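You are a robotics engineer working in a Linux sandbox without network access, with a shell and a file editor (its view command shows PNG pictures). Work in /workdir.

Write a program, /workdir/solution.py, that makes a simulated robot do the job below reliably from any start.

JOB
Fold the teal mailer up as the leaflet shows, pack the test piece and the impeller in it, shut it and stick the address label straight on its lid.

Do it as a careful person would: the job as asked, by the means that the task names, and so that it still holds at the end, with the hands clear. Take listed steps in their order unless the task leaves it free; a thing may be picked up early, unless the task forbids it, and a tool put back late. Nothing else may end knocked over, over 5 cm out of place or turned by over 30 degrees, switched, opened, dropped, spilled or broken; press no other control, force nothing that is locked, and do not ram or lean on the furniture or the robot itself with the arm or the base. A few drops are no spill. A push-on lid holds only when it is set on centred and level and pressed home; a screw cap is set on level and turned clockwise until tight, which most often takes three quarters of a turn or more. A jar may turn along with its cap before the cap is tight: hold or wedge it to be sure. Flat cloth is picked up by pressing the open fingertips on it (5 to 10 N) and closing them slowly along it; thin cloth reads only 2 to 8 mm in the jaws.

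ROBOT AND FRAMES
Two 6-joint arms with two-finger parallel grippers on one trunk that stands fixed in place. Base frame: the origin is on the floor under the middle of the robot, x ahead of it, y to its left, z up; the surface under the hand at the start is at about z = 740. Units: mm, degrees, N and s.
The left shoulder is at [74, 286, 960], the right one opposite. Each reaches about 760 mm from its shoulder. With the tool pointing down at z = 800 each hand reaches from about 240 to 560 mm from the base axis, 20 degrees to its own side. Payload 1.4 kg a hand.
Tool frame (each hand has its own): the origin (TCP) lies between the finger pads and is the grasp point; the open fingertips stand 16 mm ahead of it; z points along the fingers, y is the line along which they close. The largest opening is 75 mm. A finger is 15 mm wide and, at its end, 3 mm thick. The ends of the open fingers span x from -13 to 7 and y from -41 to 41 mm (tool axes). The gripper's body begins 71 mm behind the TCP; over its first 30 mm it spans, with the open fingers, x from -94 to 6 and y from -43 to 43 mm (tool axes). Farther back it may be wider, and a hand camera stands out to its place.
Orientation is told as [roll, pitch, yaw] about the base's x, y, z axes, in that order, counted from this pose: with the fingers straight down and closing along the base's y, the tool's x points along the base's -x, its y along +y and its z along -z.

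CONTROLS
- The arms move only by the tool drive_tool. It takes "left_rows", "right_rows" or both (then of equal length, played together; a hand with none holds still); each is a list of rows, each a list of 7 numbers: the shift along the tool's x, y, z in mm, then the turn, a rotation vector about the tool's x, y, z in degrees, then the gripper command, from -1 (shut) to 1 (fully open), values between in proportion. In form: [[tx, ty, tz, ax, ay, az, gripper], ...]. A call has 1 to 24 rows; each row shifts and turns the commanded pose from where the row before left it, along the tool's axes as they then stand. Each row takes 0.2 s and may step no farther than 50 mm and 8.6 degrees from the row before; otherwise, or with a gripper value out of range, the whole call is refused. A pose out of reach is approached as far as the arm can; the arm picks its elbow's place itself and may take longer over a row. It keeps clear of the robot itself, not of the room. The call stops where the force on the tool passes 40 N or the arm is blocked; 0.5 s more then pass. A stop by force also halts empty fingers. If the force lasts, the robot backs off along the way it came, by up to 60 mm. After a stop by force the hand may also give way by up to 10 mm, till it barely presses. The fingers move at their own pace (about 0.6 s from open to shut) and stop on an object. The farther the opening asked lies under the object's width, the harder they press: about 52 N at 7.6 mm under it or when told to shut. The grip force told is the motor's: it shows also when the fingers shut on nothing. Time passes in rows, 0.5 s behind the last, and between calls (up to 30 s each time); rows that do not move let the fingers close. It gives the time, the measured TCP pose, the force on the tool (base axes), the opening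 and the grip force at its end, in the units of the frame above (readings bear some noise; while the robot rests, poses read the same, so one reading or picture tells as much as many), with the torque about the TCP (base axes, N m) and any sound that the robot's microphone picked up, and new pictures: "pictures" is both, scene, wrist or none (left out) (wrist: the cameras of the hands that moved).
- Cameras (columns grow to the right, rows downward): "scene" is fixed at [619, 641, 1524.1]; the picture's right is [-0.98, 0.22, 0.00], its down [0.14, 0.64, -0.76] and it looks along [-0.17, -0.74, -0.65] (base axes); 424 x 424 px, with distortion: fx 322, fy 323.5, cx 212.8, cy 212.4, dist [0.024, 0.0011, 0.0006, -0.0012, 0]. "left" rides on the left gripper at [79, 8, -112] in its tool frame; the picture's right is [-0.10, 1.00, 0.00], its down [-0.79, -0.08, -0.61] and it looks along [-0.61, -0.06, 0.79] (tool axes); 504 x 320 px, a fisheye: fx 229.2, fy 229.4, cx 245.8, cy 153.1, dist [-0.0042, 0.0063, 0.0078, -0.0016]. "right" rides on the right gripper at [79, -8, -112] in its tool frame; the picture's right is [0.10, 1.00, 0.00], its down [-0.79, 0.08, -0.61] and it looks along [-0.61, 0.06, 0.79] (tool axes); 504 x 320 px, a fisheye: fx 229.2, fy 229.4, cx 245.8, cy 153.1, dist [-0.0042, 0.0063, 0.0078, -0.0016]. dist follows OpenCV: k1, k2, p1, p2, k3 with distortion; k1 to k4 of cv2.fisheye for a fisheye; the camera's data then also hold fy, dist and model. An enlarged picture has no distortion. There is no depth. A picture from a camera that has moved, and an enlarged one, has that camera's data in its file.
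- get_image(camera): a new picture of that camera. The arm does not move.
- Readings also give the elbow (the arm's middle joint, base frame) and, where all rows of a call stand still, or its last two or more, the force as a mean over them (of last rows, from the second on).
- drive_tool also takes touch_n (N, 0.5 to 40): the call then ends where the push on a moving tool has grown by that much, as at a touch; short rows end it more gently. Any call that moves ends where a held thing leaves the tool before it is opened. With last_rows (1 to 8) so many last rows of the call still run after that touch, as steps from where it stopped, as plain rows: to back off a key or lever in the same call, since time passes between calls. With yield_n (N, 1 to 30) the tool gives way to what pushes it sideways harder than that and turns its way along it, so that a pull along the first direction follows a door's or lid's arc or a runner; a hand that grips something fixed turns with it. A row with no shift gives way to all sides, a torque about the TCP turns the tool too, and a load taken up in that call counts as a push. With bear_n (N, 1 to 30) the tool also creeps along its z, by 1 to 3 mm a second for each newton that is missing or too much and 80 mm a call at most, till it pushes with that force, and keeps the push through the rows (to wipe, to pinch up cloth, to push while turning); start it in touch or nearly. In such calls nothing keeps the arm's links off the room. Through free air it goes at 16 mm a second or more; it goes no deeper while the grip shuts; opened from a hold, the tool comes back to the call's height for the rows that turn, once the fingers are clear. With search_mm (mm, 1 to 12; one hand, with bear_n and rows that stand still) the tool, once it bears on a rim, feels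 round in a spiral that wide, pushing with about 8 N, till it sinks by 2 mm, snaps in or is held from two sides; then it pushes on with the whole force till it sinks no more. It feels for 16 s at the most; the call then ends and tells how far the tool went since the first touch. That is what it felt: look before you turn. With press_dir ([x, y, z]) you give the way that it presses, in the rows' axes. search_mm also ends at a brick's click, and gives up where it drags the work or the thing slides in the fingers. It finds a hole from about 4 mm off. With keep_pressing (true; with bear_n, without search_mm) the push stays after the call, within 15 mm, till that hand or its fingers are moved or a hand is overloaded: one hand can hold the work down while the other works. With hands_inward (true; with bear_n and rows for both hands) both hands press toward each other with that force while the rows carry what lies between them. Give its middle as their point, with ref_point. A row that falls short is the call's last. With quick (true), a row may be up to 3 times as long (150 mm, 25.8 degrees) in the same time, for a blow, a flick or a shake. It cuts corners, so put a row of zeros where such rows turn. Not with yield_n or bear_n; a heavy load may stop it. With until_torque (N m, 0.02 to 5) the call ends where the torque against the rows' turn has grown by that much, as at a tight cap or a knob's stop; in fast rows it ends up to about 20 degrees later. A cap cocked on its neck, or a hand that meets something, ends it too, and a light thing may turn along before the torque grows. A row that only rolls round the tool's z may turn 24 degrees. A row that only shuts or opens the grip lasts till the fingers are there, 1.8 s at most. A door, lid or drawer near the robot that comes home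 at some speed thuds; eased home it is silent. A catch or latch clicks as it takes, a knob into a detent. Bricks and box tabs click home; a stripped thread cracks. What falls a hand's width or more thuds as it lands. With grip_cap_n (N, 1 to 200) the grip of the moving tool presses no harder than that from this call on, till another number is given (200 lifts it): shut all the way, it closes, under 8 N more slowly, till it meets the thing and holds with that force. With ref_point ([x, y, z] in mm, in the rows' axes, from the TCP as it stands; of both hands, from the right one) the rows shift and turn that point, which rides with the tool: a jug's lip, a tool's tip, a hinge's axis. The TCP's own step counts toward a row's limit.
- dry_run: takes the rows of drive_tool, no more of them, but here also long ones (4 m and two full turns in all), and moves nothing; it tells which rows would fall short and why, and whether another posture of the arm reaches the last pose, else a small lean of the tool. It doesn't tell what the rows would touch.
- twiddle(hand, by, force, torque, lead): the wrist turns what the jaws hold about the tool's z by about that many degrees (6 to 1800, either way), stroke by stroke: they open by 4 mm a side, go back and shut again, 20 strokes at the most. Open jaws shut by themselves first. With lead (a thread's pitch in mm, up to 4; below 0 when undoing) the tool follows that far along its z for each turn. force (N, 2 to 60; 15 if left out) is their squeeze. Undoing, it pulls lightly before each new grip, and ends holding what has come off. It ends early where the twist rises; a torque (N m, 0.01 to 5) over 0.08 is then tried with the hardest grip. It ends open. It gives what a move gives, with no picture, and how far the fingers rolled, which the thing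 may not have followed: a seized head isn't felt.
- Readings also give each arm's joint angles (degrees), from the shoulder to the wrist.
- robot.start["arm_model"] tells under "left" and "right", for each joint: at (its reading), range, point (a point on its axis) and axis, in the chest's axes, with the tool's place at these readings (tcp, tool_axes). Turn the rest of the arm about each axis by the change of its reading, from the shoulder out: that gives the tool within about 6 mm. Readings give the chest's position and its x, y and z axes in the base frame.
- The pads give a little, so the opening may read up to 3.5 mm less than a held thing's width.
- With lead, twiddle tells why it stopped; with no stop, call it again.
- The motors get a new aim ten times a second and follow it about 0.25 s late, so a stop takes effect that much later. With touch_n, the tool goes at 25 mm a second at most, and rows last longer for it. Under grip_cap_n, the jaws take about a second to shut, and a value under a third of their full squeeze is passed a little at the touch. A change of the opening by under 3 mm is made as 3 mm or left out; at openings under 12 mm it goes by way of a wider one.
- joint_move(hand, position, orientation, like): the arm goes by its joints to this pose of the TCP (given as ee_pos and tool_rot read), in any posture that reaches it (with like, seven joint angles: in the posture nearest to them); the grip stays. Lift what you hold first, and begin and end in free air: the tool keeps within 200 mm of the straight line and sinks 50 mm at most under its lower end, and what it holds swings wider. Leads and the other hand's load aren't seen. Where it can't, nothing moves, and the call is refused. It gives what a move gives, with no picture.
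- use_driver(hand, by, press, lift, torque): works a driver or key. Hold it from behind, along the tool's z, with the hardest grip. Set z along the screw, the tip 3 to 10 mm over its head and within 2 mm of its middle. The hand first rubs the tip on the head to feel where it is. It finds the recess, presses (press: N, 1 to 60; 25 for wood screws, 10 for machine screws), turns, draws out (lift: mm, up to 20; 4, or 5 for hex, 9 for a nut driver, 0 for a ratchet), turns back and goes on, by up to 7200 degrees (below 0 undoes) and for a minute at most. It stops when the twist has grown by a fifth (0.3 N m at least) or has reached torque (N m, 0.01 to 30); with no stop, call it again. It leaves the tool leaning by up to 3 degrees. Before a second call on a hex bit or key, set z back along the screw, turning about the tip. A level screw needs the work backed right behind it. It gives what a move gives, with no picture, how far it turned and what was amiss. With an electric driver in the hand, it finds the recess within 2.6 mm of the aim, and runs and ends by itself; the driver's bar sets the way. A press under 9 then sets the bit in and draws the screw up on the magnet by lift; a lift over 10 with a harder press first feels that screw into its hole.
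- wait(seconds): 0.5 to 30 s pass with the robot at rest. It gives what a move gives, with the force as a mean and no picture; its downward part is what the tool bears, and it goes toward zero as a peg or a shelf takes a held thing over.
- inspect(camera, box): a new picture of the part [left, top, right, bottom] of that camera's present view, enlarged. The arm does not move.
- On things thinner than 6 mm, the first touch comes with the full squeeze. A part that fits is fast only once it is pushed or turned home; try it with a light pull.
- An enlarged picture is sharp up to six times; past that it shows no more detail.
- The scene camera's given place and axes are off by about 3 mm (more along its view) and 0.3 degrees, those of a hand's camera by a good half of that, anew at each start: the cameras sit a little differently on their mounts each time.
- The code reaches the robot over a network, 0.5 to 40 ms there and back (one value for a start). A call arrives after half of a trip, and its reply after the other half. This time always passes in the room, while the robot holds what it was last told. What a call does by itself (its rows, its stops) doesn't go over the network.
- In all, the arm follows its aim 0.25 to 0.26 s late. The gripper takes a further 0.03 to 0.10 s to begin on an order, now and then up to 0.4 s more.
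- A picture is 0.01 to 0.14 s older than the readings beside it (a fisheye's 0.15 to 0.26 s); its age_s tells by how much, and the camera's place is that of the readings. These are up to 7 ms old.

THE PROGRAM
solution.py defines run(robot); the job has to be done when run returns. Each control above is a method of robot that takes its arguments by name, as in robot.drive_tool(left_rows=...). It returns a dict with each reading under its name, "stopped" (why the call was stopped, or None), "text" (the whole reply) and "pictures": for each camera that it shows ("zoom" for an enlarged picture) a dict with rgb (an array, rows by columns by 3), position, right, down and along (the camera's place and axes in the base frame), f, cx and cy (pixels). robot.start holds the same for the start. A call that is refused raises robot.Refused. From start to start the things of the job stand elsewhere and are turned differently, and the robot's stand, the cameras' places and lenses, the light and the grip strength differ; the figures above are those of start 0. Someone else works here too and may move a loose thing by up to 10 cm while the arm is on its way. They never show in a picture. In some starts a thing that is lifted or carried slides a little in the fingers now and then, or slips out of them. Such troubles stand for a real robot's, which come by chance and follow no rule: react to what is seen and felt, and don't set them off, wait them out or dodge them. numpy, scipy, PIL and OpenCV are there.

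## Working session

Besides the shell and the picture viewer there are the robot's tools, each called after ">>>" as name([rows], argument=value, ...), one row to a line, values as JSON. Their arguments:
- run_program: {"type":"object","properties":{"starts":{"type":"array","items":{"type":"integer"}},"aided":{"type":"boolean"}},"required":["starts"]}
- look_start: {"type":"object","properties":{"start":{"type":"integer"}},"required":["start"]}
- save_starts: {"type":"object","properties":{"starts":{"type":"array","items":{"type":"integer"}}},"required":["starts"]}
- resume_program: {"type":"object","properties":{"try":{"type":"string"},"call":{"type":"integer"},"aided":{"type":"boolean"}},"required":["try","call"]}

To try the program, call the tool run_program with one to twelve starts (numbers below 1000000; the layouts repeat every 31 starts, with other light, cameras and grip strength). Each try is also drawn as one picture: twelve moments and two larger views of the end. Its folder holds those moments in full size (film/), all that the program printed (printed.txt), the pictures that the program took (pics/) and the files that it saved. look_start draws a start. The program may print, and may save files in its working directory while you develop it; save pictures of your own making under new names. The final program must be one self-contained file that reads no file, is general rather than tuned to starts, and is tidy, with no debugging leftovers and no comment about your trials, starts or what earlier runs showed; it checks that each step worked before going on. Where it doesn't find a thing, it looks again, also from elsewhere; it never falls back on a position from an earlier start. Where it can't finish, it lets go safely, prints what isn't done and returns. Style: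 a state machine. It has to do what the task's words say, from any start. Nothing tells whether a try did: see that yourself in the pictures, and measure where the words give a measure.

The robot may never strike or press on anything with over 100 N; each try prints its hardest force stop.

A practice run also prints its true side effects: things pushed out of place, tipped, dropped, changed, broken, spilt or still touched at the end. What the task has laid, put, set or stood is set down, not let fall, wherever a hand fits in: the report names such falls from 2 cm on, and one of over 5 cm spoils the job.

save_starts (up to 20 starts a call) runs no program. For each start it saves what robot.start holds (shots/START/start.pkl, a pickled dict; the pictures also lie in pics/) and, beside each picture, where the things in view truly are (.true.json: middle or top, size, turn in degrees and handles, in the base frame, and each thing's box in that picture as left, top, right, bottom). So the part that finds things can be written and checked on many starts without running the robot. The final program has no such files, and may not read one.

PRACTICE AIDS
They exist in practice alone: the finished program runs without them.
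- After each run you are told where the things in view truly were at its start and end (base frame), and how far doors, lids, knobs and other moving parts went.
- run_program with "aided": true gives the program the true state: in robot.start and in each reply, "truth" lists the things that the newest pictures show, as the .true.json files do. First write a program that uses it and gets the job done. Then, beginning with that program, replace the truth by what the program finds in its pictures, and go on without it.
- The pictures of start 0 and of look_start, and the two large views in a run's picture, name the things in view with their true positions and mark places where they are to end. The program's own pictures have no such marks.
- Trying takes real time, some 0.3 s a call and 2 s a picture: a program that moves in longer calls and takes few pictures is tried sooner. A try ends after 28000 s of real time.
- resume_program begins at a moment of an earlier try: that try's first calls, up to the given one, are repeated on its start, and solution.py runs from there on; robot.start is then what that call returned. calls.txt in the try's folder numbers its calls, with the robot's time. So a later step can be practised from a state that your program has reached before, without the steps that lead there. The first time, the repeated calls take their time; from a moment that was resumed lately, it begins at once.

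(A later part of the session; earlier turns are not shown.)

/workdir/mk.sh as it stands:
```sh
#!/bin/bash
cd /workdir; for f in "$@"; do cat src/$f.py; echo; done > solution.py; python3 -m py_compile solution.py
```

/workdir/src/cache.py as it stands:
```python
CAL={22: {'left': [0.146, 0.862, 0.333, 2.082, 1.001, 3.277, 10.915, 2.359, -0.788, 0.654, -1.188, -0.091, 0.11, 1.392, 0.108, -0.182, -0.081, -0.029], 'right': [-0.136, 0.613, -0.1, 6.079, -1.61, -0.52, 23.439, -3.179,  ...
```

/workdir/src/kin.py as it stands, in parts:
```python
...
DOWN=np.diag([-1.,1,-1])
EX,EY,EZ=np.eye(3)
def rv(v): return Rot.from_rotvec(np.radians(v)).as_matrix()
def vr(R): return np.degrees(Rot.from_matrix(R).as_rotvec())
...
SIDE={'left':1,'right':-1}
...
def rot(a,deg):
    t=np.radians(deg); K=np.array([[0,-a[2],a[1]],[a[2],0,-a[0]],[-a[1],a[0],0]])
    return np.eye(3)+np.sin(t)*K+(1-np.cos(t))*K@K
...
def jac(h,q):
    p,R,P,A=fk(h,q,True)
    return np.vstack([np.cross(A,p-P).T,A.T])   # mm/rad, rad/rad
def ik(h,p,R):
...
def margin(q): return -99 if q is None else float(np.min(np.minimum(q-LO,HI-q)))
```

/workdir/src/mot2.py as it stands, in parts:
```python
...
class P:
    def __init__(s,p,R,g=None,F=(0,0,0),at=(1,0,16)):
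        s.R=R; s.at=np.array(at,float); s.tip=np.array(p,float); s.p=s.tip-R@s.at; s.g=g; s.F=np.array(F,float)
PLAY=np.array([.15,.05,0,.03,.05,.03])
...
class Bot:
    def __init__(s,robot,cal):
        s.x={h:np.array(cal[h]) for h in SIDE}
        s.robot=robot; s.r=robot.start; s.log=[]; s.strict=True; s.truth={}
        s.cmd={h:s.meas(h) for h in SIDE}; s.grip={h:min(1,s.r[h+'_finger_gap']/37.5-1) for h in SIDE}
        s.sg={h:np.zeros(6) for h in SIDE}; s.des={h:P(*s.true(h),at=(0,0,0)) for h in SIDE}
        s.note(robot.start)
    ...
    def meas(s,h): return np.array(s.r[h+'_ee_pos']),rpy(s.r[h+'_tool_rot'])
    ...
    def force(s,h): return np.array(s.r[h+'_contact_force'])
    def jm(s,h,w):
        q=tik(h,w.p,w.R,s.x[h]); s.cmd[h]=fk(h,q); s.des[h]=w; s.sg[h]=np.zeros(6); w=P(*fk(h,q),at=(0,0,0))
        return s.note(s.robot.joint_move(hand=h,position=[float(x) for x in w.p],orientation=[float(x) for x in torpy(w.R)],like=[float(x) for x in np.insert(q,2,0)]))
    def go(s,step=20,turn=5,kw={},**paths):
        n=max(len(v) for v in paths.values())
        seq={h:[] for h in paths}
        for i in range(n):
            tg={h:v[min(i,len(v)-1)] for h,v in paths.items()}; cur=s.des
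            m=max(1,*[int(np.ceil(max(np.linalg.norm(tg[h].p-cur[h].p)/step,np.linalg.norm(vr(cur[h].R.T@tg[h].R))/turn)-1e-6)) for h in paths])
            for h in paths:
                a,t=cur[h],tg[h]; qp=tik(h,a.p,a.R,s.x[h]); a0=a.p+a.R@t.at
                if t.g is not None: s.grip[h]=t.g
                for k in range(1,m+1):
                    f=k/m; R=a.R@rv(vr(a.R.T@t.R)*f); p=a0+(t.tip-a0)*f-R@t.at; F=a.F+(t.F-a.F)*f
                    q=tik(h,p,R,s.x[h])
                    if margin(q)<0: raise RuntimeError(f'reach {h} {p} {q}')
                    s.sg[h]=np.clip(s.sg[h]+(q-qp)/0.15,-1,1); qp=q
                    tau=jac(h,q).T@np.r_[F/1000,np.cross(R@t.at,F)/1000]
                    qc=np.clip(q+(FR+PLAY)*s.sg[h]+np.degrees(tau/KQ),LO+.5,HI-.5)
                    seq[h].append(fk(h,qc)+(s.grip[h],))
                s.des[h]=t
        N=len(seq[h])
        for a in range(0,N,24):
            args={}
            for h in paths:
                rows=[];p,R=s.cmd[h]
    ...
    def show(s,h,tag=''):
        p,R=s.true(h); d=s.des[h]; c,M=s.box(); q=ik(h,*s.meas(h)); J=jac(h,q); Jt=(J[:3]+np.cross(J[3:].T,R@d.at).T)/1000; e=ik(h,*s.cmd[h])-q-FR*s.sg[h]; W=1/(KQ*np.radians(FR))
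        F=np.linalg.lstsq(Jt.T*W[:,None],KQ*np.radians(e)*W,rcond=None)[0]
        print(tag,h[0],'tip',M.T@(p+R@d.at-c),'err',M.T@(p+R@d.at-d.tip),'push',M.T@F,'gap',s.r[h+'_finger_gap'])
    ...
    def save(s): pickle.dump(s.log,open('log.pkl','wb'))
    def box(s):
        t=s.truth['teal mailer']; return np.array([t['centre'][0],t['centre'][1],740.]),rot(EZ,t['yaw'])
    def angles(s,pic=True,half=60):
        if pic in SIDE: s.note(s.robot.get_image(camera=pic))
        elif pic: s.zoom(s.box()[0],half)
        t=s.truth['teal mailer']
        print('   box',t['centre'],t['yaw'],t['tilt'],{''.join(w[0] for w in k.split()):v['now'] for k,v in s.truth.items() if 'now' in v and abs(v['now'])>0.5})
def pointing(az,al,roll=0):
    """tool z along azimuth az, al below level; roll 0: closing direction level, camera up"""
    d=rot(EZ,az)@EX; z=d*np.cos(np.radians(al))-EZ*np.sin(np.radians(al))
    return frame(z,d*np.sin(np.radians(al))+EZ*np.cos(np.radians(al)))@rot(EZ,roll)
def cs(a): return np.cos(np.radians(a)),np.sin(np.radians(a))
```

```bash
cd /workdir && cat > src/e4.py <<'EOF'
def run(robot):
    b=Bot(robot,CAL[22]); b.strict=False; c,M=b.box(); yaw=b.truth['teal mailer']['yaw']
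    W=lambda *a: c+M@np.array(a,float)
    RL=pointing(80,45,180); H=(20,-25)
    b.jm('right',P(W(*H,80),RL))
    b.go(right=[P(W(*H,40),RL,-1),P(W(*H,15),RL)])
    b.go(right=[P(W(*H,2),RL),P(W(*H,2),RL,F=(0,0,-24))]); b.show('right'); print(b.force('right'))
    h='left'; X=35; d=M@[0,1,0]; gap=12; first=True
    for al,push,down,angs in ((88,10,4,(10,16,22,28,35)),(88,10,4,(15,30,45))):
        for roll in (-90,90):
            R=pointing(yaw+90,al,roll)
            if margin(ik(h,P(W(X,-135,0),R).p,R))>5: break
        gap=50 if first else 50
        at=(1,-np.sign(R[2,1])*gap/2,16); Q=lambda p,g=None,F=(0,0,0):P(p,R,g,F,at)
        print('variant',al,push,down,roll)
        if first: b.jm(h,Q(W(X,-135,70))); first=False
        b.go(left=[Q(W(X,-135,30),gap/37.5-1),Q(W(X,-127,8))])
        b.go(left=[Q(W(X,-126,0)),Q(W(X,-126,0),F=(0,0,-down))],step=3); b.show(h)
        b.go(left=[Q(W(X,-119,0),F=(0,0,-down)),Q(W(X,-119,0),F=push/2*d+[0,0,-down]),Q(W(X,-119,0),F=push*d+[0,0,-down])],step=3); b.show(h); b.angles(h)
        for a in angs:
            co,si=cs(a); T=min(2.5,a*.2); b.go(left=[Q(W(X,-53.5-64*co,64*si),F=M@[0,push*co+T*si,-push*si+T*co])],step=4); b.show(h,a); b.angles(h)
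        b.go(left=[Q(W(X,-125,64*si)),Q(W(X,-140,64*si))],step=10); b.angles(h)
    b.save()
EOF
sed -i 's/((88,10,4,(10,16,22,28,35)),(88,10,4,(15,30,45)))/((83,10,4,(10,16,22,28,35)),(83,10,4,(15,30,45)))/' src/e4.py
./mk.sh kin mot2 cache e4
```

```text
(no output)
```

>>> run_program(starts=[22], aided=true)

```text
start 22: the program ran to its end; ended at 26 s after 32 calls; force stops 0; side effects: sp box is still touched; picture: runs/018_start22/film.png
truly, at the start (base frame, mm): teal mailer middle [433.0, -12.0, 741.0], turned -180.0 degrees; test piece middle [264.0, 212.0, 749.0], turned 80.0 degrees; teal mailer inside top [433.0, -16.0, 743.0], turned -180.0 degrees; impeller middle [492.0, 318.0, 749.0], turned -51.0 degrees; address label middle [363.0, -390.0, 815.0], turned -90.0 degrees; teal mailer right lid wing middle [328.0, -187.0, 741.0], turned to 0.0 degrees (shut 90.0, open 0.0); teal mailer lid middle [433.0, -187.0, 741.0], turned to -0.0 degrees (shut 90.0, open 0.0); teal mailer right back ear middle [318.0, -99.0, 741.0], turned to 0.0 degrees (shut 90.0, open 0.0); teal mailer back wall middle [433.0, -100.0, 741.0], turned to -0.0 degrees (shut 90.0, open 0.0); teal mailer tuck flap middle [433.0, -269.0, 741.0], turned to -0.0 degrees (shut 90.0, open 0.0); teal mailer right outer wall middle [308.0, -12.0, 741.0], turned to -0.0 degrees (shut 90.0, open 0.0); teal mailer left lid wing middle [538.0, -187.0, 741.0], turned to 0.0 degrees (shut 90.0, open 0.0); teal mailer right front ear middle [318.0, 74.0, 741.0], turned to -0.0 degrees (shut 90.0, open 0.0); label feeder middle [401.0, -390.0, 777.0], turned -90.0 degrees; teal mailer right wall top middle [273.0, -12.0, 741.0], turned to 0.0 degrees (shut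 90.0, open 0.0); teal mailer right inner wall middle [239.0, -12.0, 741.0], turned to 0.0 degrees (shut 90.0, open 0.0)
truly, at the end (base frame, mm): teal mailer middle [434.0, -21.0, 741.0], turned -179.0 degrees; test piece middle [264.0, 212.0, 749.0], turned 80.0 degrees; teal mailer inside top [434.0, -25.0, 743.0], turned -179.0 degrees; impeller middle [492.0, 318.0, 749.0], turned -51.0 degrees; teal mailer front wall middle [432.0, 66.0, 747.0], turned to 9.8 degrees (shut 90.0, open 0.0); teal mailer right outer wall middle [309.0, -24.0, 742.0], turned to 0.2 degrees (shut 90.0, open 0.0); teal mailer back wall middle [436.0, -110.0, 741.0], turned to -0.0 degrees (shut 90.0, open 0.0); teal mailer right front ear middle [317.0, 62.0, 747.0], turned to 0.1 degrees (shut 90.0, open 0.0); teal mailer right back ear middle [321.0, -111.0, 742.0], turned to 0.2 degrees (shut 90.0, open 0.0); teal mailer right wall top middle [274.0, -25.0, 742.0], turned to -0.0 degrees (shut 90.0, open 0.0); teal mailer left outer wall middle [559.0, -19.0, 742.0], turned to 0.2 degrees (shut 90.0, open 0.0); teal mailer left front ear middle [547.0, 67.0, 747.0], turned to 0.1 degrees (shut 90.0, open 0.0); teal mailer right inner wall middle [240.0, -26.0, 742.0], turned to -0.0 degrees (shut 90.0, open 0.0); teal mailer left back ear middle [551.0, -106.0, 742.0], turned to 0.0 degrees (shut 90.0, open 0.0); teal mailer left wall top middle [594.0, -18.0, 742.0], turned to -0.0 degrees (shut 90.0, open 0.0); teal mailer lid middle [438.0, -196.0, 742.0], turned to -0.0 degrees (shut 90.0, open 0.0)
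truly, parts that move: teal mailer right lid wing turns from 90 (shut) to 0 (open) degrees: 0 at the start, 0 to 0 on the way, 0 at the end; teal mailer lid turns from 90 (shut) to 0 (open) degrees: -0 at the start, -0 to -0 on the way, -0 at the end; teal mailer right back ear turns from 90 (shut) to 0 (open) degrees: 0 at the start, 0 to 0.2 on the way, 0.2 at the end; teal mailer back wall turns from 90 (shut) to 0 (open) degrees: -0 at the start, -0 to -0 on the way, -0 at the end; teal mailer tuck flap turns from 90 (shut) to 0 (open) degrees: -0 at the start, -0 to -0 on the way, -0 at the end; teal mailer right outer wall turns from 90 (shut) to 0 (open) degrees: -0 at the start, -0 to 0.2 on the way, 0.2 at the end; teal mailer left lid wing turns from 90 (shut) to 0 (open) degrees: 0 at the start, 0 to 0 on the way, 0 at the end; teal mailer right front ear turns from 90 (shut) to 0 (open) degrees: -0 at the start, -0 to 0.1 on the way, 0.1 at the end
 r tip [ 23.1 -22.2   3.1] err [3.1 2.8 1.1] push [ 0.7  1.2 -4.7] gap 0.0
[-0.2  0.2  7.4]
variant 83 10 4 90
 l tip [  35.7 -128.4   -1. ] err [ 0.7 -2.4 -1. ] push [ 0.1  0.2 -2.9] gap 50.0
 l tip [  35.  -115.3    0.1] err [-0.   5.7  0.1] push [-0.2  9.  -3.9] gap 50.8
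   box [433.0, -14.0, 741.0] -180.0 0 {}
10 l tip [  33.9 -115.6    7.2] err [ 0.   8.6 -3.9] push [0.1 8.4 2.1] gap 50.6
   box [434.0, -19.0, 741.0] -179.0 0 {'fw': 5.1}
16 l tip [  34.4 -115.4   12.2] err [ 0.5  8.2 -5.5] push [0.2 8.3 2.5] gap 50.8
   box [434.0, -20.0, 741.0] -179.0 0 {'fw': 9.6}
22 l tip [  34.2 -114.3   15.9] err [ 0.3  7.2 -8. ] push [0.3 8.3 2.5] gap 50.8
   box [434.0, -20.0, 741.0] -179.0 0 {'fw': 12.8}
28 l tip [  34.2 -112.7   20.1] err [ 0.3  6.  -9.9] push [0.3 8.3 1.6] gap 50.8
   box [434.0, -20.0, 741.0] -179.0 0 {'fw': 17.0}
35 l tip [  34.7 -111.9   22.7] err [  0.7   2.7 -14. ] push [0.5 8.  2.9] gap 50.8
   box [434.0, -20.0, 741.0] -179.0 0 {'fw': 19.8}
   box [434.0, -20.0, 741.0] -179.0 0 {'fw': 3.1}
variant 83 10 4 90
 l tip [  32.2 -133.9   -0.5] err [-1.5  0.7 -0.5] push [ 0.1 -0.  -4.2] gap 49.8
 l tip [  32.3 -115.6    0.1] err [-1.4 13.   0.1] push [ 0.   7.8 -2.4] gap 50.8
   box [434.0, -21.0, 741.0] -179.0 0 {'fw': 3.0}
15 l tip [  32.2 -113.8   12.4] err [-1.6 11.2 -4.2] push [0.3 8.  2.1] gap 50.8
   box [434.0, -21.0, 741.0] -179.0 0 {'fw': 13.3}
30 l tip [  32.3 -111.    20.7] err [ -1.6   7.5 -11.3] push [0.6 7.7 1.9] gap 50.8
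   box [434.0, -21.0, 741.0] -179.0 0 {'fw': 21.2}
45 l tip [  32.5 -106.9   29.9] err [ -1.6   1.5 -15.4] push [0.9 7.5 1.3] gap 50.4
   box [434.0, -21.0, 741.0] -179.0 0 {'fw': 30.8}
   box [434.0, -21.0, 741.0] -179.0 0 {'fw': 9.8}
```

```bash
cd /workdir && python3 - <<'EOF'
s=open('src/mot2.py').read()
s=s.replace("""    def __init__(s,p,R,g=None,F=(0,0,0),at=(1,0,16)):
        s.R=R; s.at=np.array(at,float); s.tip=np.array(p,float); s.p=s.tip-R@s.at; s.g=g; s.F=np.array(F,float)""",
"""    def __init__(s,p,R,g=None,F=(0,0,0),at=(1,0,16),T=(0,0,0)):
        s.R=R; s.at=np.array(at,float); s.tip=np.array(p,float); s.p=s.tip-R@s.at; s.g=g; s.F=np.array(F,float); s.T=np.array(T,float)
    def wrench(s): return np.r_[s.F/1000,np.cross(s.R@s.at,s.F)/1000+s.T]""")
s=s.replace("""np.linalg.norm(vr(cur[h].R.T@tg[h].R))/turn)-1e-6))""","""np.linalg.norm(vr(cur[h].R.T@tg[h].R))/turn+np.linalg.norm(tg[h].F-cur[h].F)/df+np.linalg.norm(tg[h].T-cur[h].T))-1e-6))""")
s=s.replace("def go(s,step=20,turn=5,kw={},**paths):","def go(s,step=20,turn=5,kw={},df=4,**paths):")
s=s.replace("; F=a.F+(t.F-a.F)*f","; w=a.wrench()*(1-f)+t.wrench()*f").replace("tau=jac(h,q).T@np.r_[F/1000,np.cross(R@t.at,F)/1000]","tau=jac(h,q).T@w")
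s=s.replace("if t.g is not None: s.grip[h]=t.g","if t.g is not None: s.grip[h]=t.g/37.5-1")
open('src/mot2.py','w').write(s)
EOF
cat > src/e4.py <<'EOF'
def run(robot):
    b=Bot(robot,CAL[22]); b.strict=False; c,M=b.box(); yaw=b.truth['teal mailer']['yaw']
    W=lambda *a: c+M@np.array(a,float)
    RL=pointing(80,55,180); H=(20,-20)
    b.jm('right',P(W(*H,80),RL))
    b.go(right=[P(W(*H,40),RL,0),P(W(*H,15),RL)])
    b.go(right=[P(W(*H,2),RL),P(W(*H,2),RL,F=(0,0,-18))]); b.show('right'); print(b.force('right'))
    h='left'; X=35; d=M@[0,1,0]; gap=50; push=9; down=4; roll=90
    R=pointing(yaw+90,83,roll)
    at=(1,-np.sign(R[2,1])*gap/2,16); Q=lambda p,g=None,F=(0,0,0):P(p,R,g,F,at)
    b.jm(h,Q(W(X,-135,70)))
    b.go(left=[Q(W(X,-135,30),gap),Q(W(X,-127,8))])
    b.go(left=[Q(W(X,-126,0)),Q(W(X,-126,0),F=(0,0,-down)),Q(W(X,-119,0),F=(0,0,-down)),Q(W(X,-119,0),F=push*d+[0,0,-down])],step=3); b.show(h)
    path=[]
    for a in (10,20,30,40):
        co,si=cs(a); T=min(a*.25,2.2+a*.09); path.append(Q(W(X,-53.5-64*co,64*si),F=M@[0,push*co+T*si,-push*si+T*co]))
    b.go(left=path,step=4); b.show(h,a); b.angles(h)
    b.go(left=[Q(W(X,-125,64*si)),Q(W(X,-140,64*si))],step=10); b.angles(h)
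    c,M=b.box()
    def G(a,r,g=None,dn=0,T=0,off=0):
        co,si=cs(a); return P(W(X,-56.5-r*co-off*si,1.5+r*si-off*co),pointing(yaw+90,a,roll),g,(0,0,-dn),T=-T*M[:,0])
    b.go(left=[G(30,85,40,off=5),G(28,75,off=4),G(28,40),G(28,22)]); b.show(h); b.angles(h)
    b.go(left=[G(28,22,0)]); b.show(h); b.angles(h)
    b.go(right=[P(W(*H,2),RL),P(W(*H,40),RL),P(W(20,200,120),RL)])
    for top in (90,120,150):
        for a in range(top-60,top+1,15):
            T=0.015*(9+.39*a)*0.8; b.go(left=[G(a,22,0,dn=6,T=T)],turn=5)
        b.show(h,a); print(b.r['left_wrist_torque'],b.force(h)); b.angles(h)
        a=.61*(top-15); b.go(left=[G(a,22,0,dn=3),G(a,22,40),G(a,22,40)]); b.angles(h)
        b.go(left=[G(a,22,0),G(a,22,0)]);
    b.save()
EOF
./mk.sh kin mot2 cache e4
```

```text
(no output)
```

>>> run_program(starts=[22], aided=true)

```text
start 22: the program crashed; ended at 37 s after 28 calls; force stops 0; side effects: none; picture: runs/019_start22/film.png
truly, at the start (base frame, mm): teal mailer middle [433.0, -12.0, 741.0], turned -180.0 degrees; test piece middle [264.0, 212.0, 749.0], turned 80.0 degrees; teal mailer inside top [433.0, -16.0, 743.0], turned -180.0 degrees; impeller middle [492.0, 318.0, 749.0], turned -51.0 degrees; address label middle [363.0, -390.0, 815.0], turned -90.0 degrees; teal mailer right lid wing middle [328.0, -187.0, 741.0], turned to 0.0 degrees (shut 90.0, open 0.0); teal mailer lid middle [433.0, -187.0, 741.0], turned to -0.0 degrees (shut 90.0, open 0.0); teal mailer right back ear middle [318.0, -99.0, 741.0], turned to 0.0 degrees (shut 90.0, open 0.0); teal mailer back wall middle [433.0, -100.0, 741.0], turned to -0.0 degrees (shut 90.0, open 0.0); teal mailer tuck flap middle [433.0, -269.0, 741.0], turned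 to -0.0 degrees (shut 90.0, open 0.0); teal mailer right outer wall middle [308.0, -12.0, 741.0], turned to -0.0 degrees (shut 90.0, open 0.0); teal mailer left lid wing middle [538.0, -187.0, 741.0], turned to 0.0 degrees (shut 90.0, open 0.0); teal mailer right front ear middle [318.0, 74.0, 741.0], turned to -0.0 degrees (shut 90.0, open 0.0); label feeder middle [401.0, -390.0, 777.0], turned -90.0 degrees; teal mailer right wall top middle [273.0, -12.0, 741.0], turned to 0.0 degrees (shut 90.0, open 0.0); teal mailer right inner wall middle [239.0, -12.0, 741.0], turned to 0.0 degrees (shut 90.0, open 0.0)
truly, at the end (base frame, mm): teal mailer middle [433.0, -15.0, 742.0], turned 180.0 degrees; test piece middle [264.0, 212.0, 749.0], turned 80.0 degrees; teal mailer inside top [433.0, -19.0, 743.0], turned 180.0 degrees; impeller middle [492.0, 318.0, 749.0], turned -51.0 degrees; address label middle [363.0, -390.0, 815.0], turned -90.0 degrees; teal mailer front wall middle [433.0, 73.0, 742.0], turned to 1.2 degrees (shut 90.0, open 0.0); teal mailer right outer wall middle [308.0, -15.0, 742.0], turned to 0.2 degrees (shut 90.0, open 0.0); teal mailer back wall middle [433.0, -103.0, 742.0], turned to -0.0 degrees (shut 90.0, open 0.0); teal mailer right front ear middle [318.0, 72.0, 742.0], turned to 0.0 degrees (shut 90.0, open 0.0); teal mailer right wall top middle [273.0, -15.0, 742.0], turned to -0.0 degrees (shut 90.0, open 0.0); teal mailer lid middle [433.0, -189.0, 741.0], turned to 0.0 degrees (shut 90.0, open 0.0); teal mailer right back ear middle [318.0, -102.0, 742.0], turned to 0.2 degrees (shut 90.0, open 0.0); teal mailer tuck flap middle [433.0, -272.0, 741.0], turned to -0.0 degrees (shut 90.0, open 0.0); teal mailer right lid wing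 middle [327.0, -190.0, 742.0], turned to 0.1 degrees (shut 90.0, open 0.0); teal mailer left outer wall middle [558.0, -15.0, 742.0], turned to 0.3 degrees (shut 90.0, open 0.0); teal mailer left front ear middle [548.0, 72.0, 742.0], turned to 0.0 degrees (shut 90.0, open 0.0)
truly, parts that move: teal mailer right lid wing turns from 90 (shut) to 0 (open) degrees: 0 at the start, 0 to 0.1 on the way, 0.1 at the end; teal mailer lid turns from 90 (shut) to 0 (open) degrees: -0 at the start, -0 to -0 on the way, 0 at the end; teal mailer right back ear turns from 90 (shut) to 0 (open) degrees: 0 at the start, 0 to 0.2 on the way, 0.2 at the end; teal mailer back wall turns from 90 (shut) to 0 (open) degrees: -0 at the start, -0 to -0 on the way, -0 at the end; teal mailer tuck flap turns from 90 (shut) to 0 (open) degrees: -0 at the start, -0 to -0 on the way, -0 at the end; teal mailer right outer wall turns from 90 (shut) to 0 (open) degrees: -0 at the start, -0 to 0.2 on the way, 0.2 at the end; teal mailer left lid wing turns from 90 (shut) to 0 (open) degrees: 0 at the start, 0 to 0 on the way, 0 at the end; teal mailer right front ear turns from 90 (shut) to 0 (open) degrees: -0 at the start, -0 to -0 on the way, 0 at the end
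 r tip [ 28.6 -16.   -3.7] err [ 8.6  4.  -5.7] push [  0.2   1.1 -15.9] gap 0.0
[-0.7 -0.4 20.8]
 l tip [  36.  -115.4   -0.2] err [ 1.   3.6 -0.2] push [-0.2  8.2 -3.5] gap 50.8
STOP ['left hand out of reach, approached as far as the arm canrow 1 (row 1: the arm would meet the other arm; short by 12.0 mm and 1.0 degrees)']
40 l tip [ 34.9 -92.9  19. ] err [0. 0. 0.] push [-0.1  0.3 -1.4] gap 50.8
   box [433.0, -12.0, 741.0] -180.0 0 {}
STOP ['left hand out of reach, approached as far as the arm canrow 1 (row 1: the arm would meet the other arm; short by 14.0 mm and 1.0 degrees)']
   box [433.0, -12.0, 741.0] -180.0 0 {'fw': 1.0}
 l tip [ 28.6 -35.5  23.7] err [-7.4 44.4 11.9] push [ 14.5 -33.1 -25.2] gap 39.6
   box [434.0, -16.0, 741.0] 180.0 0 {'fw': 1.2}
 l tip [ 30.4 -33.8  23.8] err [-5.6 46.1 11.9] push [ 14.2 -34.4 -25. ] gap 0.0
   box [434.0, -16.0, 741.0] 180.0 0 {'fw': 1.2}
90 l tip [ 34.9 -31.8  20.1] err [-0.1 27.7 -3.4] push [-0.7 -6.1 -2.1] gap 0.0
[-0.17, -0.02, -0.08] [-8.6  6.8  1.2]
   box [433.0, -15.0, 742.0] 180.0 0 {'fw': 1.2}
   box [433.0, -15.0, 742.0] 180.0 0 {'fw': 1.2}
Traceback (most recent call last):
  File "solution.py", line 171, in run
    T=0.015*(9+.39*a)*0.8; b.go(left=[G(a,22,0,dn=6,T=T)],turn=5)
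                           ~~~~^^^^^^^^^^^^^^^^^^^^^^^^^^^^^^^^^^
  File "solution.py", line 97, in go
    if margin(q)<0: raise RuntimeError(f'reach {h} {p} {q}')
                    ^^^^^^^^^^^^^^^^^^^^^^^^^^^^^^^^^^^^^^^^
RuntimeError: reach left [399.   27.7 775.5] [ 42.8  81.3  22.4  92.  106.6  42.4]
```

```bash
cd /workdir && cat > src/e5.py <<'EOF'
def run(robot):
    b=Bot(robot,CAL[22])
    def rows(h,ps,g):
        p,R=b.meas(h); out=[]
        for p2,R2 in ps:
            out.append([float(x) for x in [*R.T@(np.array(p2)-p),*vr(R.T@R2),g]]); p,R=np.array(p2,float),R2
        return out
    L=[((380,200,850),DOWN),((380,-100,850),DOWN),((380,200,850),DOWN),((380,-100,850),DOWN),((380,-50,850),DOWN),((380,0,850),DOWN),((380,200,850),DOWN)]
    Rr=[((380,-100,850),DOWN)]*len(L)
    for g in (1,-1):
        t=time.time(); r=robot.dry_run(left_rows=rows('left',L,g),right_rows=rows('right',Rr,g)); print(time.time()-t,r)
    L=[((380,200,850),DOWN),((100,100,850),DOWN),((380,200,850),DOWN),((180,200,760),DOWN),((380,200,850),DOWN),((680,200,850),DOWN)]
    r=robot.dry_run(left_rows=rows('left',L,g)); print(r)
EOF
./mk.sh kin mot2 cache e5
```

```text
(no output)
```

>>> run_program(starts=[22], aided=true)

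```text
start 22: the program ran to its end; ended at 0 s after 3 calls; force stops 0; side effects: none; picture: runs/020_start22/film.png
truly, at the start (base frame, mm): teal mailer middle [433.0, -12.0, 741.0], turned -180.0 degrees; test piece middle [264.0, 212.0, 749.0], turned 80.0 degrees; teal mailer inside top [433.0, -16.0, 743.0], turned -180.0 degrees; impeller middle [492.0, 318.0, 749.0], turned -51.0 degrees; address label middle [363.0, -390.0, 815.0], turned -90.0 degrees; teal mailer right lid wing middle [328.0, -187.0, 741.0], turned to 0.0 degrees (shut 90.0, open 0.0); teal mailer lid middle [433.0, -187.0, 741.0], turned to -0.0 degrees (shut 90.0, open 0.0); teal mailer right back ear middle [318.0, -99.0, 741.0], turned to 0.0 degrees (shut 90.0, open 0.0); teal mailer back wall middle [433.0, -100.0, 741.0], turned to -0.0 degrees (shut 90.0, open 0.0); teal mailer tuck flap middle [433.0, -269.0, 741.0], turned to -0.0 degrees (shut 90.0, open 0.0); teal mailer right outer wall middle [308.0, -12.0, 741.0], turned to -0.0 degrees (shut 90.0, open 0.0); teal mailer left lid wing middle [538.0, -187.0, 741.0], turned to 0.0 degrees (shut 90.0, open 0.0); teal mailer right front ear middle [318.0, 74.0, 741.0], turned to -0.0 degrees (shut 90.0, open 0.0); label feeder middle [401.0, -390.0, 777.0], turned -90.0 degrees; teal mailer right wall top middle [273.0, -12.0, 741.0], turned to 0.0 degrees (shut 90.0, open 0.0); teal mailer right inner wall middle [239.0, -12.0, 741.0], turned to 0.0 degrees (shut 90.0, open 0.0)
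truly, at the end (base frame, mm): teal mailer middle [433.0, -12.0, 741.0], turned -180.0 degrees; test piece middle [264.0, 212.0, 749.0], turned 80.0 degrees; teal mailer inside top [433.0, -16.0, 743.0], turned -180.0 degrees; impeller middle [492.0, 318.0, 749.0], turned -51.0 degrees; address label middle [363.0, -390.0, 815.0], turned -90.0 degrees; teal mailer right lid wing middle [328.0, -187.0, 741.0], turned to 0.0 degrees (shut 90.0, open 0.0); teal mailer lid middle [433.0, -187.0, 741.0], turned to -0.0 degrees (shut 90.0, open 0.0); teal mailer right back ear middle [318.0, -99.0, 741.0], turned to 0.0 degrees (shut 90.0, open 0.0); teal mailer back wall middle [433.0, -100.0, 741.0], turned to -0.0 degrees (shut 90.0, open 0.0); teal mailer tuck flap middle [433.0, -269.0, 741.0], turned to -0.0 degrees (shut 90.0, open 0.0); teal mailer right outer wall middle [308.0, -12.0, 741.0], turned to -0.0 degrees (shut 90.0, open 0.0); teal mailer left lid wing middle [538.0, -187.0, 741.0], turned to 0.0 degrees (shut 90.0, open 0.0); teal mailer right front ear middle [318.0, 74.0, 741.0], turned to -0.0 degrees (shut 90.0, open 0.0); label feeder middle [401.0, -390.0, 777.0], turned -90.0 degrees; teal mailer right wall top middle [273.0, -12.0, 741.0], turned to 0.0 degrees (shut 90.0, open 0.0); teal mailer right inner wall middle [239.0, -12.0, 741.0], turned to 0.0 degrees (shut 90.0, open 0.0)
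truly, parts that move: teal mailer right lid wing turns from 90 (shut) to 0 (open) degrees: 0 at the start, 0 to 0 on the way, 0 at the end; teal mailer lid turns from 90 (shut) to 0 (open) degrees: -0 at the start, -0 to -0 on the way, -0 at the end; teal mailer right back ear turns from 90 (shut) to 0 (open) degrees: 0 at the start, 0 to 0 on the way, 0 at the end; teal mailer back wall turns from 90 (shut) to 0 (open) degrees: -0 at the start, -0 to -0 on the way, -0 at the end; teal mailer tuck flap turns from 90 (shut) to 0 (open) degrees: -0 at the start, -0 to -0 on the way, -0 at the end; teal mailer right outer wall turns from 90 (shut) to 0 (open) degrees: -0 at the start, -0 to -0 on the way, -0 at the end; teal mailer left lid wing turns from 90 (shut) to 0 (open) degrees: 0 at the start, 0 to 0 on the way, 0 at the end; teal mailer right front ear turns from 90 (shut) to 0 (open) degrees: -0 at the start, -0 to -0 on the way, -0 at the end
'centre': [492.0, 318.0, 749.0], 'size': [52.0, 52.0, 18.0], 'yaw': -51.0, 'tilt': 0, 'foot_top_z': [740.0, 758.0]}, {'name': 'address label', 'centre': [363.0, -390.0, 815.0], 'size': [60.0, 90.0, 0.0], 'yaw': -90.0, 'tilt': 0, 'foot_top_z': [814.0, 816.0]}, {'name': 'teal mailer right lid wing', 'centre': [328.0, -187.0, 741.0], 'handles': [[305.0, -198.0, 741.0]], 'moves': 'turns', 'axis': [0.0, 1.0, 0.0], 'pivot': [351.0, -185.0, 741.0], 'now': 0.0, 'shut_open': [90.0, 0.0]}, {'name': 'teal mailer lid', 'centre': [433.0, -187.0, 741.0], 'moves': 'turns', 'axis': [-1.0, 0.0, 0.0], 'pivot': [433.0, -132.0, 741.0], 'now': -0.0, 'shut_open': [90.0, 0.0]}, {'name': 'teal mailer right back ear', 'centre': [318.0, -99.0, 741.0], 'handles': [[299.0, -95.0, 741.0]], 'moves': 'turns', 'axis': [0.0, 1.0, 0.0], 'pivot': [343.0, -101.0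, 741.0], 'now': 0.0, 'shut_open': [90.0, 0.0]}, {'name': 'teal mailer back wall', 'centre': [433.0, -100.0, 741.0], 'moves': 'turns', 'axis': [-1.0, 0.0, 0.0], 'pivot': [433.0, -69.0, 741.0], 'now': -0.0, 'shut_open': [90.0, 0.0]}, {'name': 'teal mailer tuck flap', 'centre': [433.0, -269.0, 741.0], 'handles': [[433.0, -289.0, 741.0]], 'moves': 'turns', 'axis': [-1.0, 0.0, 0.0], 'pivot': [433.0, -241.0, 741.0], 'now': -0.0, 'shut_open': [90.0, 0.0]}, {'name': 'teal mailer right outer wall', 'centre': [308.0, -12.0, 741.0], 'moves': 'turns', 'axis': [0.0, 1.0, 0.0], 'pivot': [340.0, -12.0, 741.0], 'now': -0.0, 'shut_open': [90.0, 0.0]}, {'name': 'teal mailer left lid wing', 'centre': [538.0, -187.0, 741.0], 'handles': [[561.0, -198.0, 741.0]], 'moves': 'turns', 'axis': [0.0, -1.0, 0.0], 'pivot': [515.0, -185.0, 741.0], 'now': 0.0, 'shut_open': [90.0, 0.0]}, {'name': 'teal mailer right front ear', 'centre': [318.0, 74.0, 741.0], 'handles': [[298.0, 70.0, 741.0]], 'moves': 'turns', 'axis': [0.0, 1.0, 0.0], 'pivot': [343.0, 77.0, 741.0], 'now': -0.0, 'shut_open': [90.0, 0.0]}, {'name': 'label feeder', 'centre': [401.0, -390.0, 777.0], 'size': [120.0, 118.0, 75.0], 'yaw': -90.0, 'tilt': 0, 'foot_top_z': [740.0, 815.0]}, {'name': 'teal mailer right wall top', 'centre': [273.0, -12.0, 741.0], 'moves': 'turns', 'axis': [0.0, 1.0, 0.0], 'pivot': [277.0, -12.0, 741.0], 'now': 0.0, 'shut_open': [90.0, 0.0]}, {'name': 'teal mailer right inner wall', 'centre': [239.0, -12.0, 741.0], 'handles': [[216.0, -12.0, 741.0]], 'moves': 'turns', 'axis': [0.0, 1.0, 0.0], 'pivot': [270.0, -12.0, 741.0], 'now': 0.0, 'shut_open': [90.0, 0.0]}], 'pictures': {}}
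```

```bash
cd /workdir && cut -c1-1100 runs/020_start22/printed.txt
```

```text
0.8982114791870117 {'stopped': None, 'text': 'left hand would fall short: row 2, 3, 4, 5, 6 (row 2: the arm would meet the other arm; short by 148.0 mm and 0.0 degrees; another posture of the arm reaches the last pose)', 'left hand would fall short': 'row 2, 3, 4, 5, 6 (row 2: the arm would meet the other arm; short by 148.0 mm and 0.0 degrees; another posture of the arm reaches the last pose)', 'truth': [{'name': 'teal mailer', 'centre': [433.0, -12.0, 741.0], 'size': [186.0, 113.0, 3.0], 'yaw': -180.0, 'tilt': 0, 'foot_top_z': [740.0, 743.0]}, {'name': 'test piece', 'centre': [264.0, 212.0, 749.0], 'size': [52.0, 52.0, 18.0], 'yaw': 80.0, 'tilt': 0, 'foot_top_z': [740.0, 758.0]}, {'name': 'teal mailer inside', 'top': [433.0, -16.0, 743.0], 'size': [142.0, 86.0], 'yaw': -180.0}, {'name': 'impeller', 'centre': [492.0, 318.0, 749.0], 'size': [52.0, 52.0, 18.0], 'yaw': -51.0, 'tilt': 0, 'foot_top_z': [740.0, 758.0]}, {'name': 'address label', 'centre': [363.0, -390.0, 815.0], 'size': [60.0, 90.0, 0.0], 'yaw': -90.0, 'tilt': 0, 'foot_top_z': [814.0, 816.0]}, {'name': 'teal mailer right 
0.7379889488220215 {'stopped': None, 'text': 'left hand would fall short: row 2, 3, 4, 5, 6 (row 2: the arm would meet the other arm; short by 148.0 mm and 0.0 degrees; another posture of the arm reaches the last pose)', 'left hand would fall short': 'row 2, 3, 4, 5, 6 (row 2: the arm would meet the other arm; short by 148.0 mm and 0.0 degrees; another posture of the arm reaches the last pose)', 'truth': [{'name': 'teal mailer', 'centre': [433.0, -12.0, 741.0], 'size': [186.0, 113.0, 3.0], 'yaw': -180.0, 'tilt': 0, 'foot_top_z': [740.0, 743.0]}, {'name': 'test piece', 'centre': [264.0, 212.0, 749.0], 'size': [52.0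, 52.0, 18.0], 'yaw': 80.0, 'tilt': 0, 'foot_top_z': [740.0, 758.0]}, {'name': 'teal mailer inside', 'top': [433.0, -16.0, 743.0], 'size': [142.0, 86.0], 'yaw': -180.0}, {'name': 'impeller', 'centre': [492.0, 318.0, 749.0], 'size': [52.0, 52.0, 18.0], 'yaw': -51.0, 'tilt': 0, 'foot_top_z': [740.0, 758.0]}, {'name': 'address label', 'centre': [363.0, -390.0, 815.0], 'size': [60.0, 90.0, 0.0], 'yaw': -90.0, 'tilt': 0, 'foot_top_z': [814.0, 816.0]}, {'name': 'teal mailer right 
{'stopped': None, 'text': "left hand would fall short: row 2, 3, 4, 6 (row 2: the arm would meet the robot's body; short by 76.0 mm and 0.0 degrees; no clear posture reaches the last pose from here)", 'left hand would fall short': "row 2, 3, 4, 6 (row 2: the arm would meet the robot's body; short by 76.0 mm and 0.0 degrees; no clear posture reaches the last pose from here)", 'truth': [{'name': 'teal mailer', 'centre': [433.0, -12.0, 741.0], 'size': [186.0, 113.0, 3.0], 'yaw': -180.0, 'tilt': 0, 'foot_top_z': [740.0, 743.0]}, {'name': 'test piece', 'centre': [264.0, 212.0, 749.0], 'size': [52.0, 52.0, 18.0], 'yaw': 80.0, 'tilt': 0, 'foot_top_z': [740.0, 758.0]}, {'name': 'teal mailer inside', 'top': [433.0, -16.0, 743.0], 'size': [142.0, 86.0], 'yaw': -180.0}, {'name': 'impeller', 'centre': [492.0, 318.0, 749.0], 'size': [52.0, 52.0, 18.0], 'yaw': -51.0, 'tilt': 0, 'foot_top_z': [740.0, 758.0]}, {'name': 'address label', 'centre': [363.0, -390.0, 815.0], 'size': [60.0, 90.0, 0.0], 'yaw': -90.0, 'tilt': 0, 'foot_top_z': [814.0, 816.0]}, {'name': 'teal mailer right lid wing', 'centre': 
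```

```bash
cd /workdir && cat > src/e5.py <<'EOF'
import re
def run(robot):
    b=Bot(robot,CAL[22]); rng=np.random.default_rng(int(abs(robot.start['left_ee_pos'][0]*1000+robot.start['right_ee_pos'][1]*77)))
    for h in SIDE: b.jm(h,P((380,SIDE[h]*250,900),DOWN))
    def rows(h,ps):
        p,R=b.cmd[h]; out=[]
        for p2,R2 in ps:
            for f in np.linspace(.1,1,10):
                if margin(ik(h,p+(p2-p)*f,R@rv(vr(R.T@R2)*f)))<3: return None
            out.append([float(x) for x in [*R.T@(np.array(p2)-p),*vr(R.T@R2),b.grip[h]]]); p,R=np.array(p2,float),R2
        return out
    def rR(mx): return pointing(rng.uniform(0,360),90-rng.uniform(0,mx),rng.uniform(0,360))
    out=[]; t0=time.time()
    for gaps in ((0,0),(0,75),(40,0),(0,0)):
        b.go(**{h:[P(b.des[h].tip,DOWN,g)]*5 for h,g in zip(SIDE,gaps)}); n=0
        while n<55:
            if n<43:
                pr=np.array([400,-20,800])+rng.uniform(-1,1,3)*[70,80,30]; Rr=rR(60); Rl=rR(60)
                e=pr+rng.normal(size=3)*[25,15,25]; s=e+rot(EZ,rng.uniform(20,160))@[250,0,rng.uniform(0,40)]
            else:
                pr=np.array([380,-300,900.]); Rr=DOWN; Rl=rR(75); s=np.array([520,rng.uniform(-50,450),rng.uniform(750,850)]); e=s+[-rng.uniform(150,330),rng.uniform(-80,80),rng.uniform(-20,0)]
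            a,c=rows('left',[(s,Rl),(e,Rl)]),rows('right',[(pr,Rr),(pr,Rr)])
            if a is None or c is None: continue
            r=robot.dry_run(left_rows=a,right_rows=c); n+=1
            out.append(dict(gaps=gaps,s=s,e=e,Rl=Rl,pr=pr,Rr=Rr,text=r['text']))
    print(time.time()-t0)
    pickle.dump(out,open('probe.pkl','wb'))
EOF
./mk.sh kin mot2 cache e5
```

```text
(no output)
```

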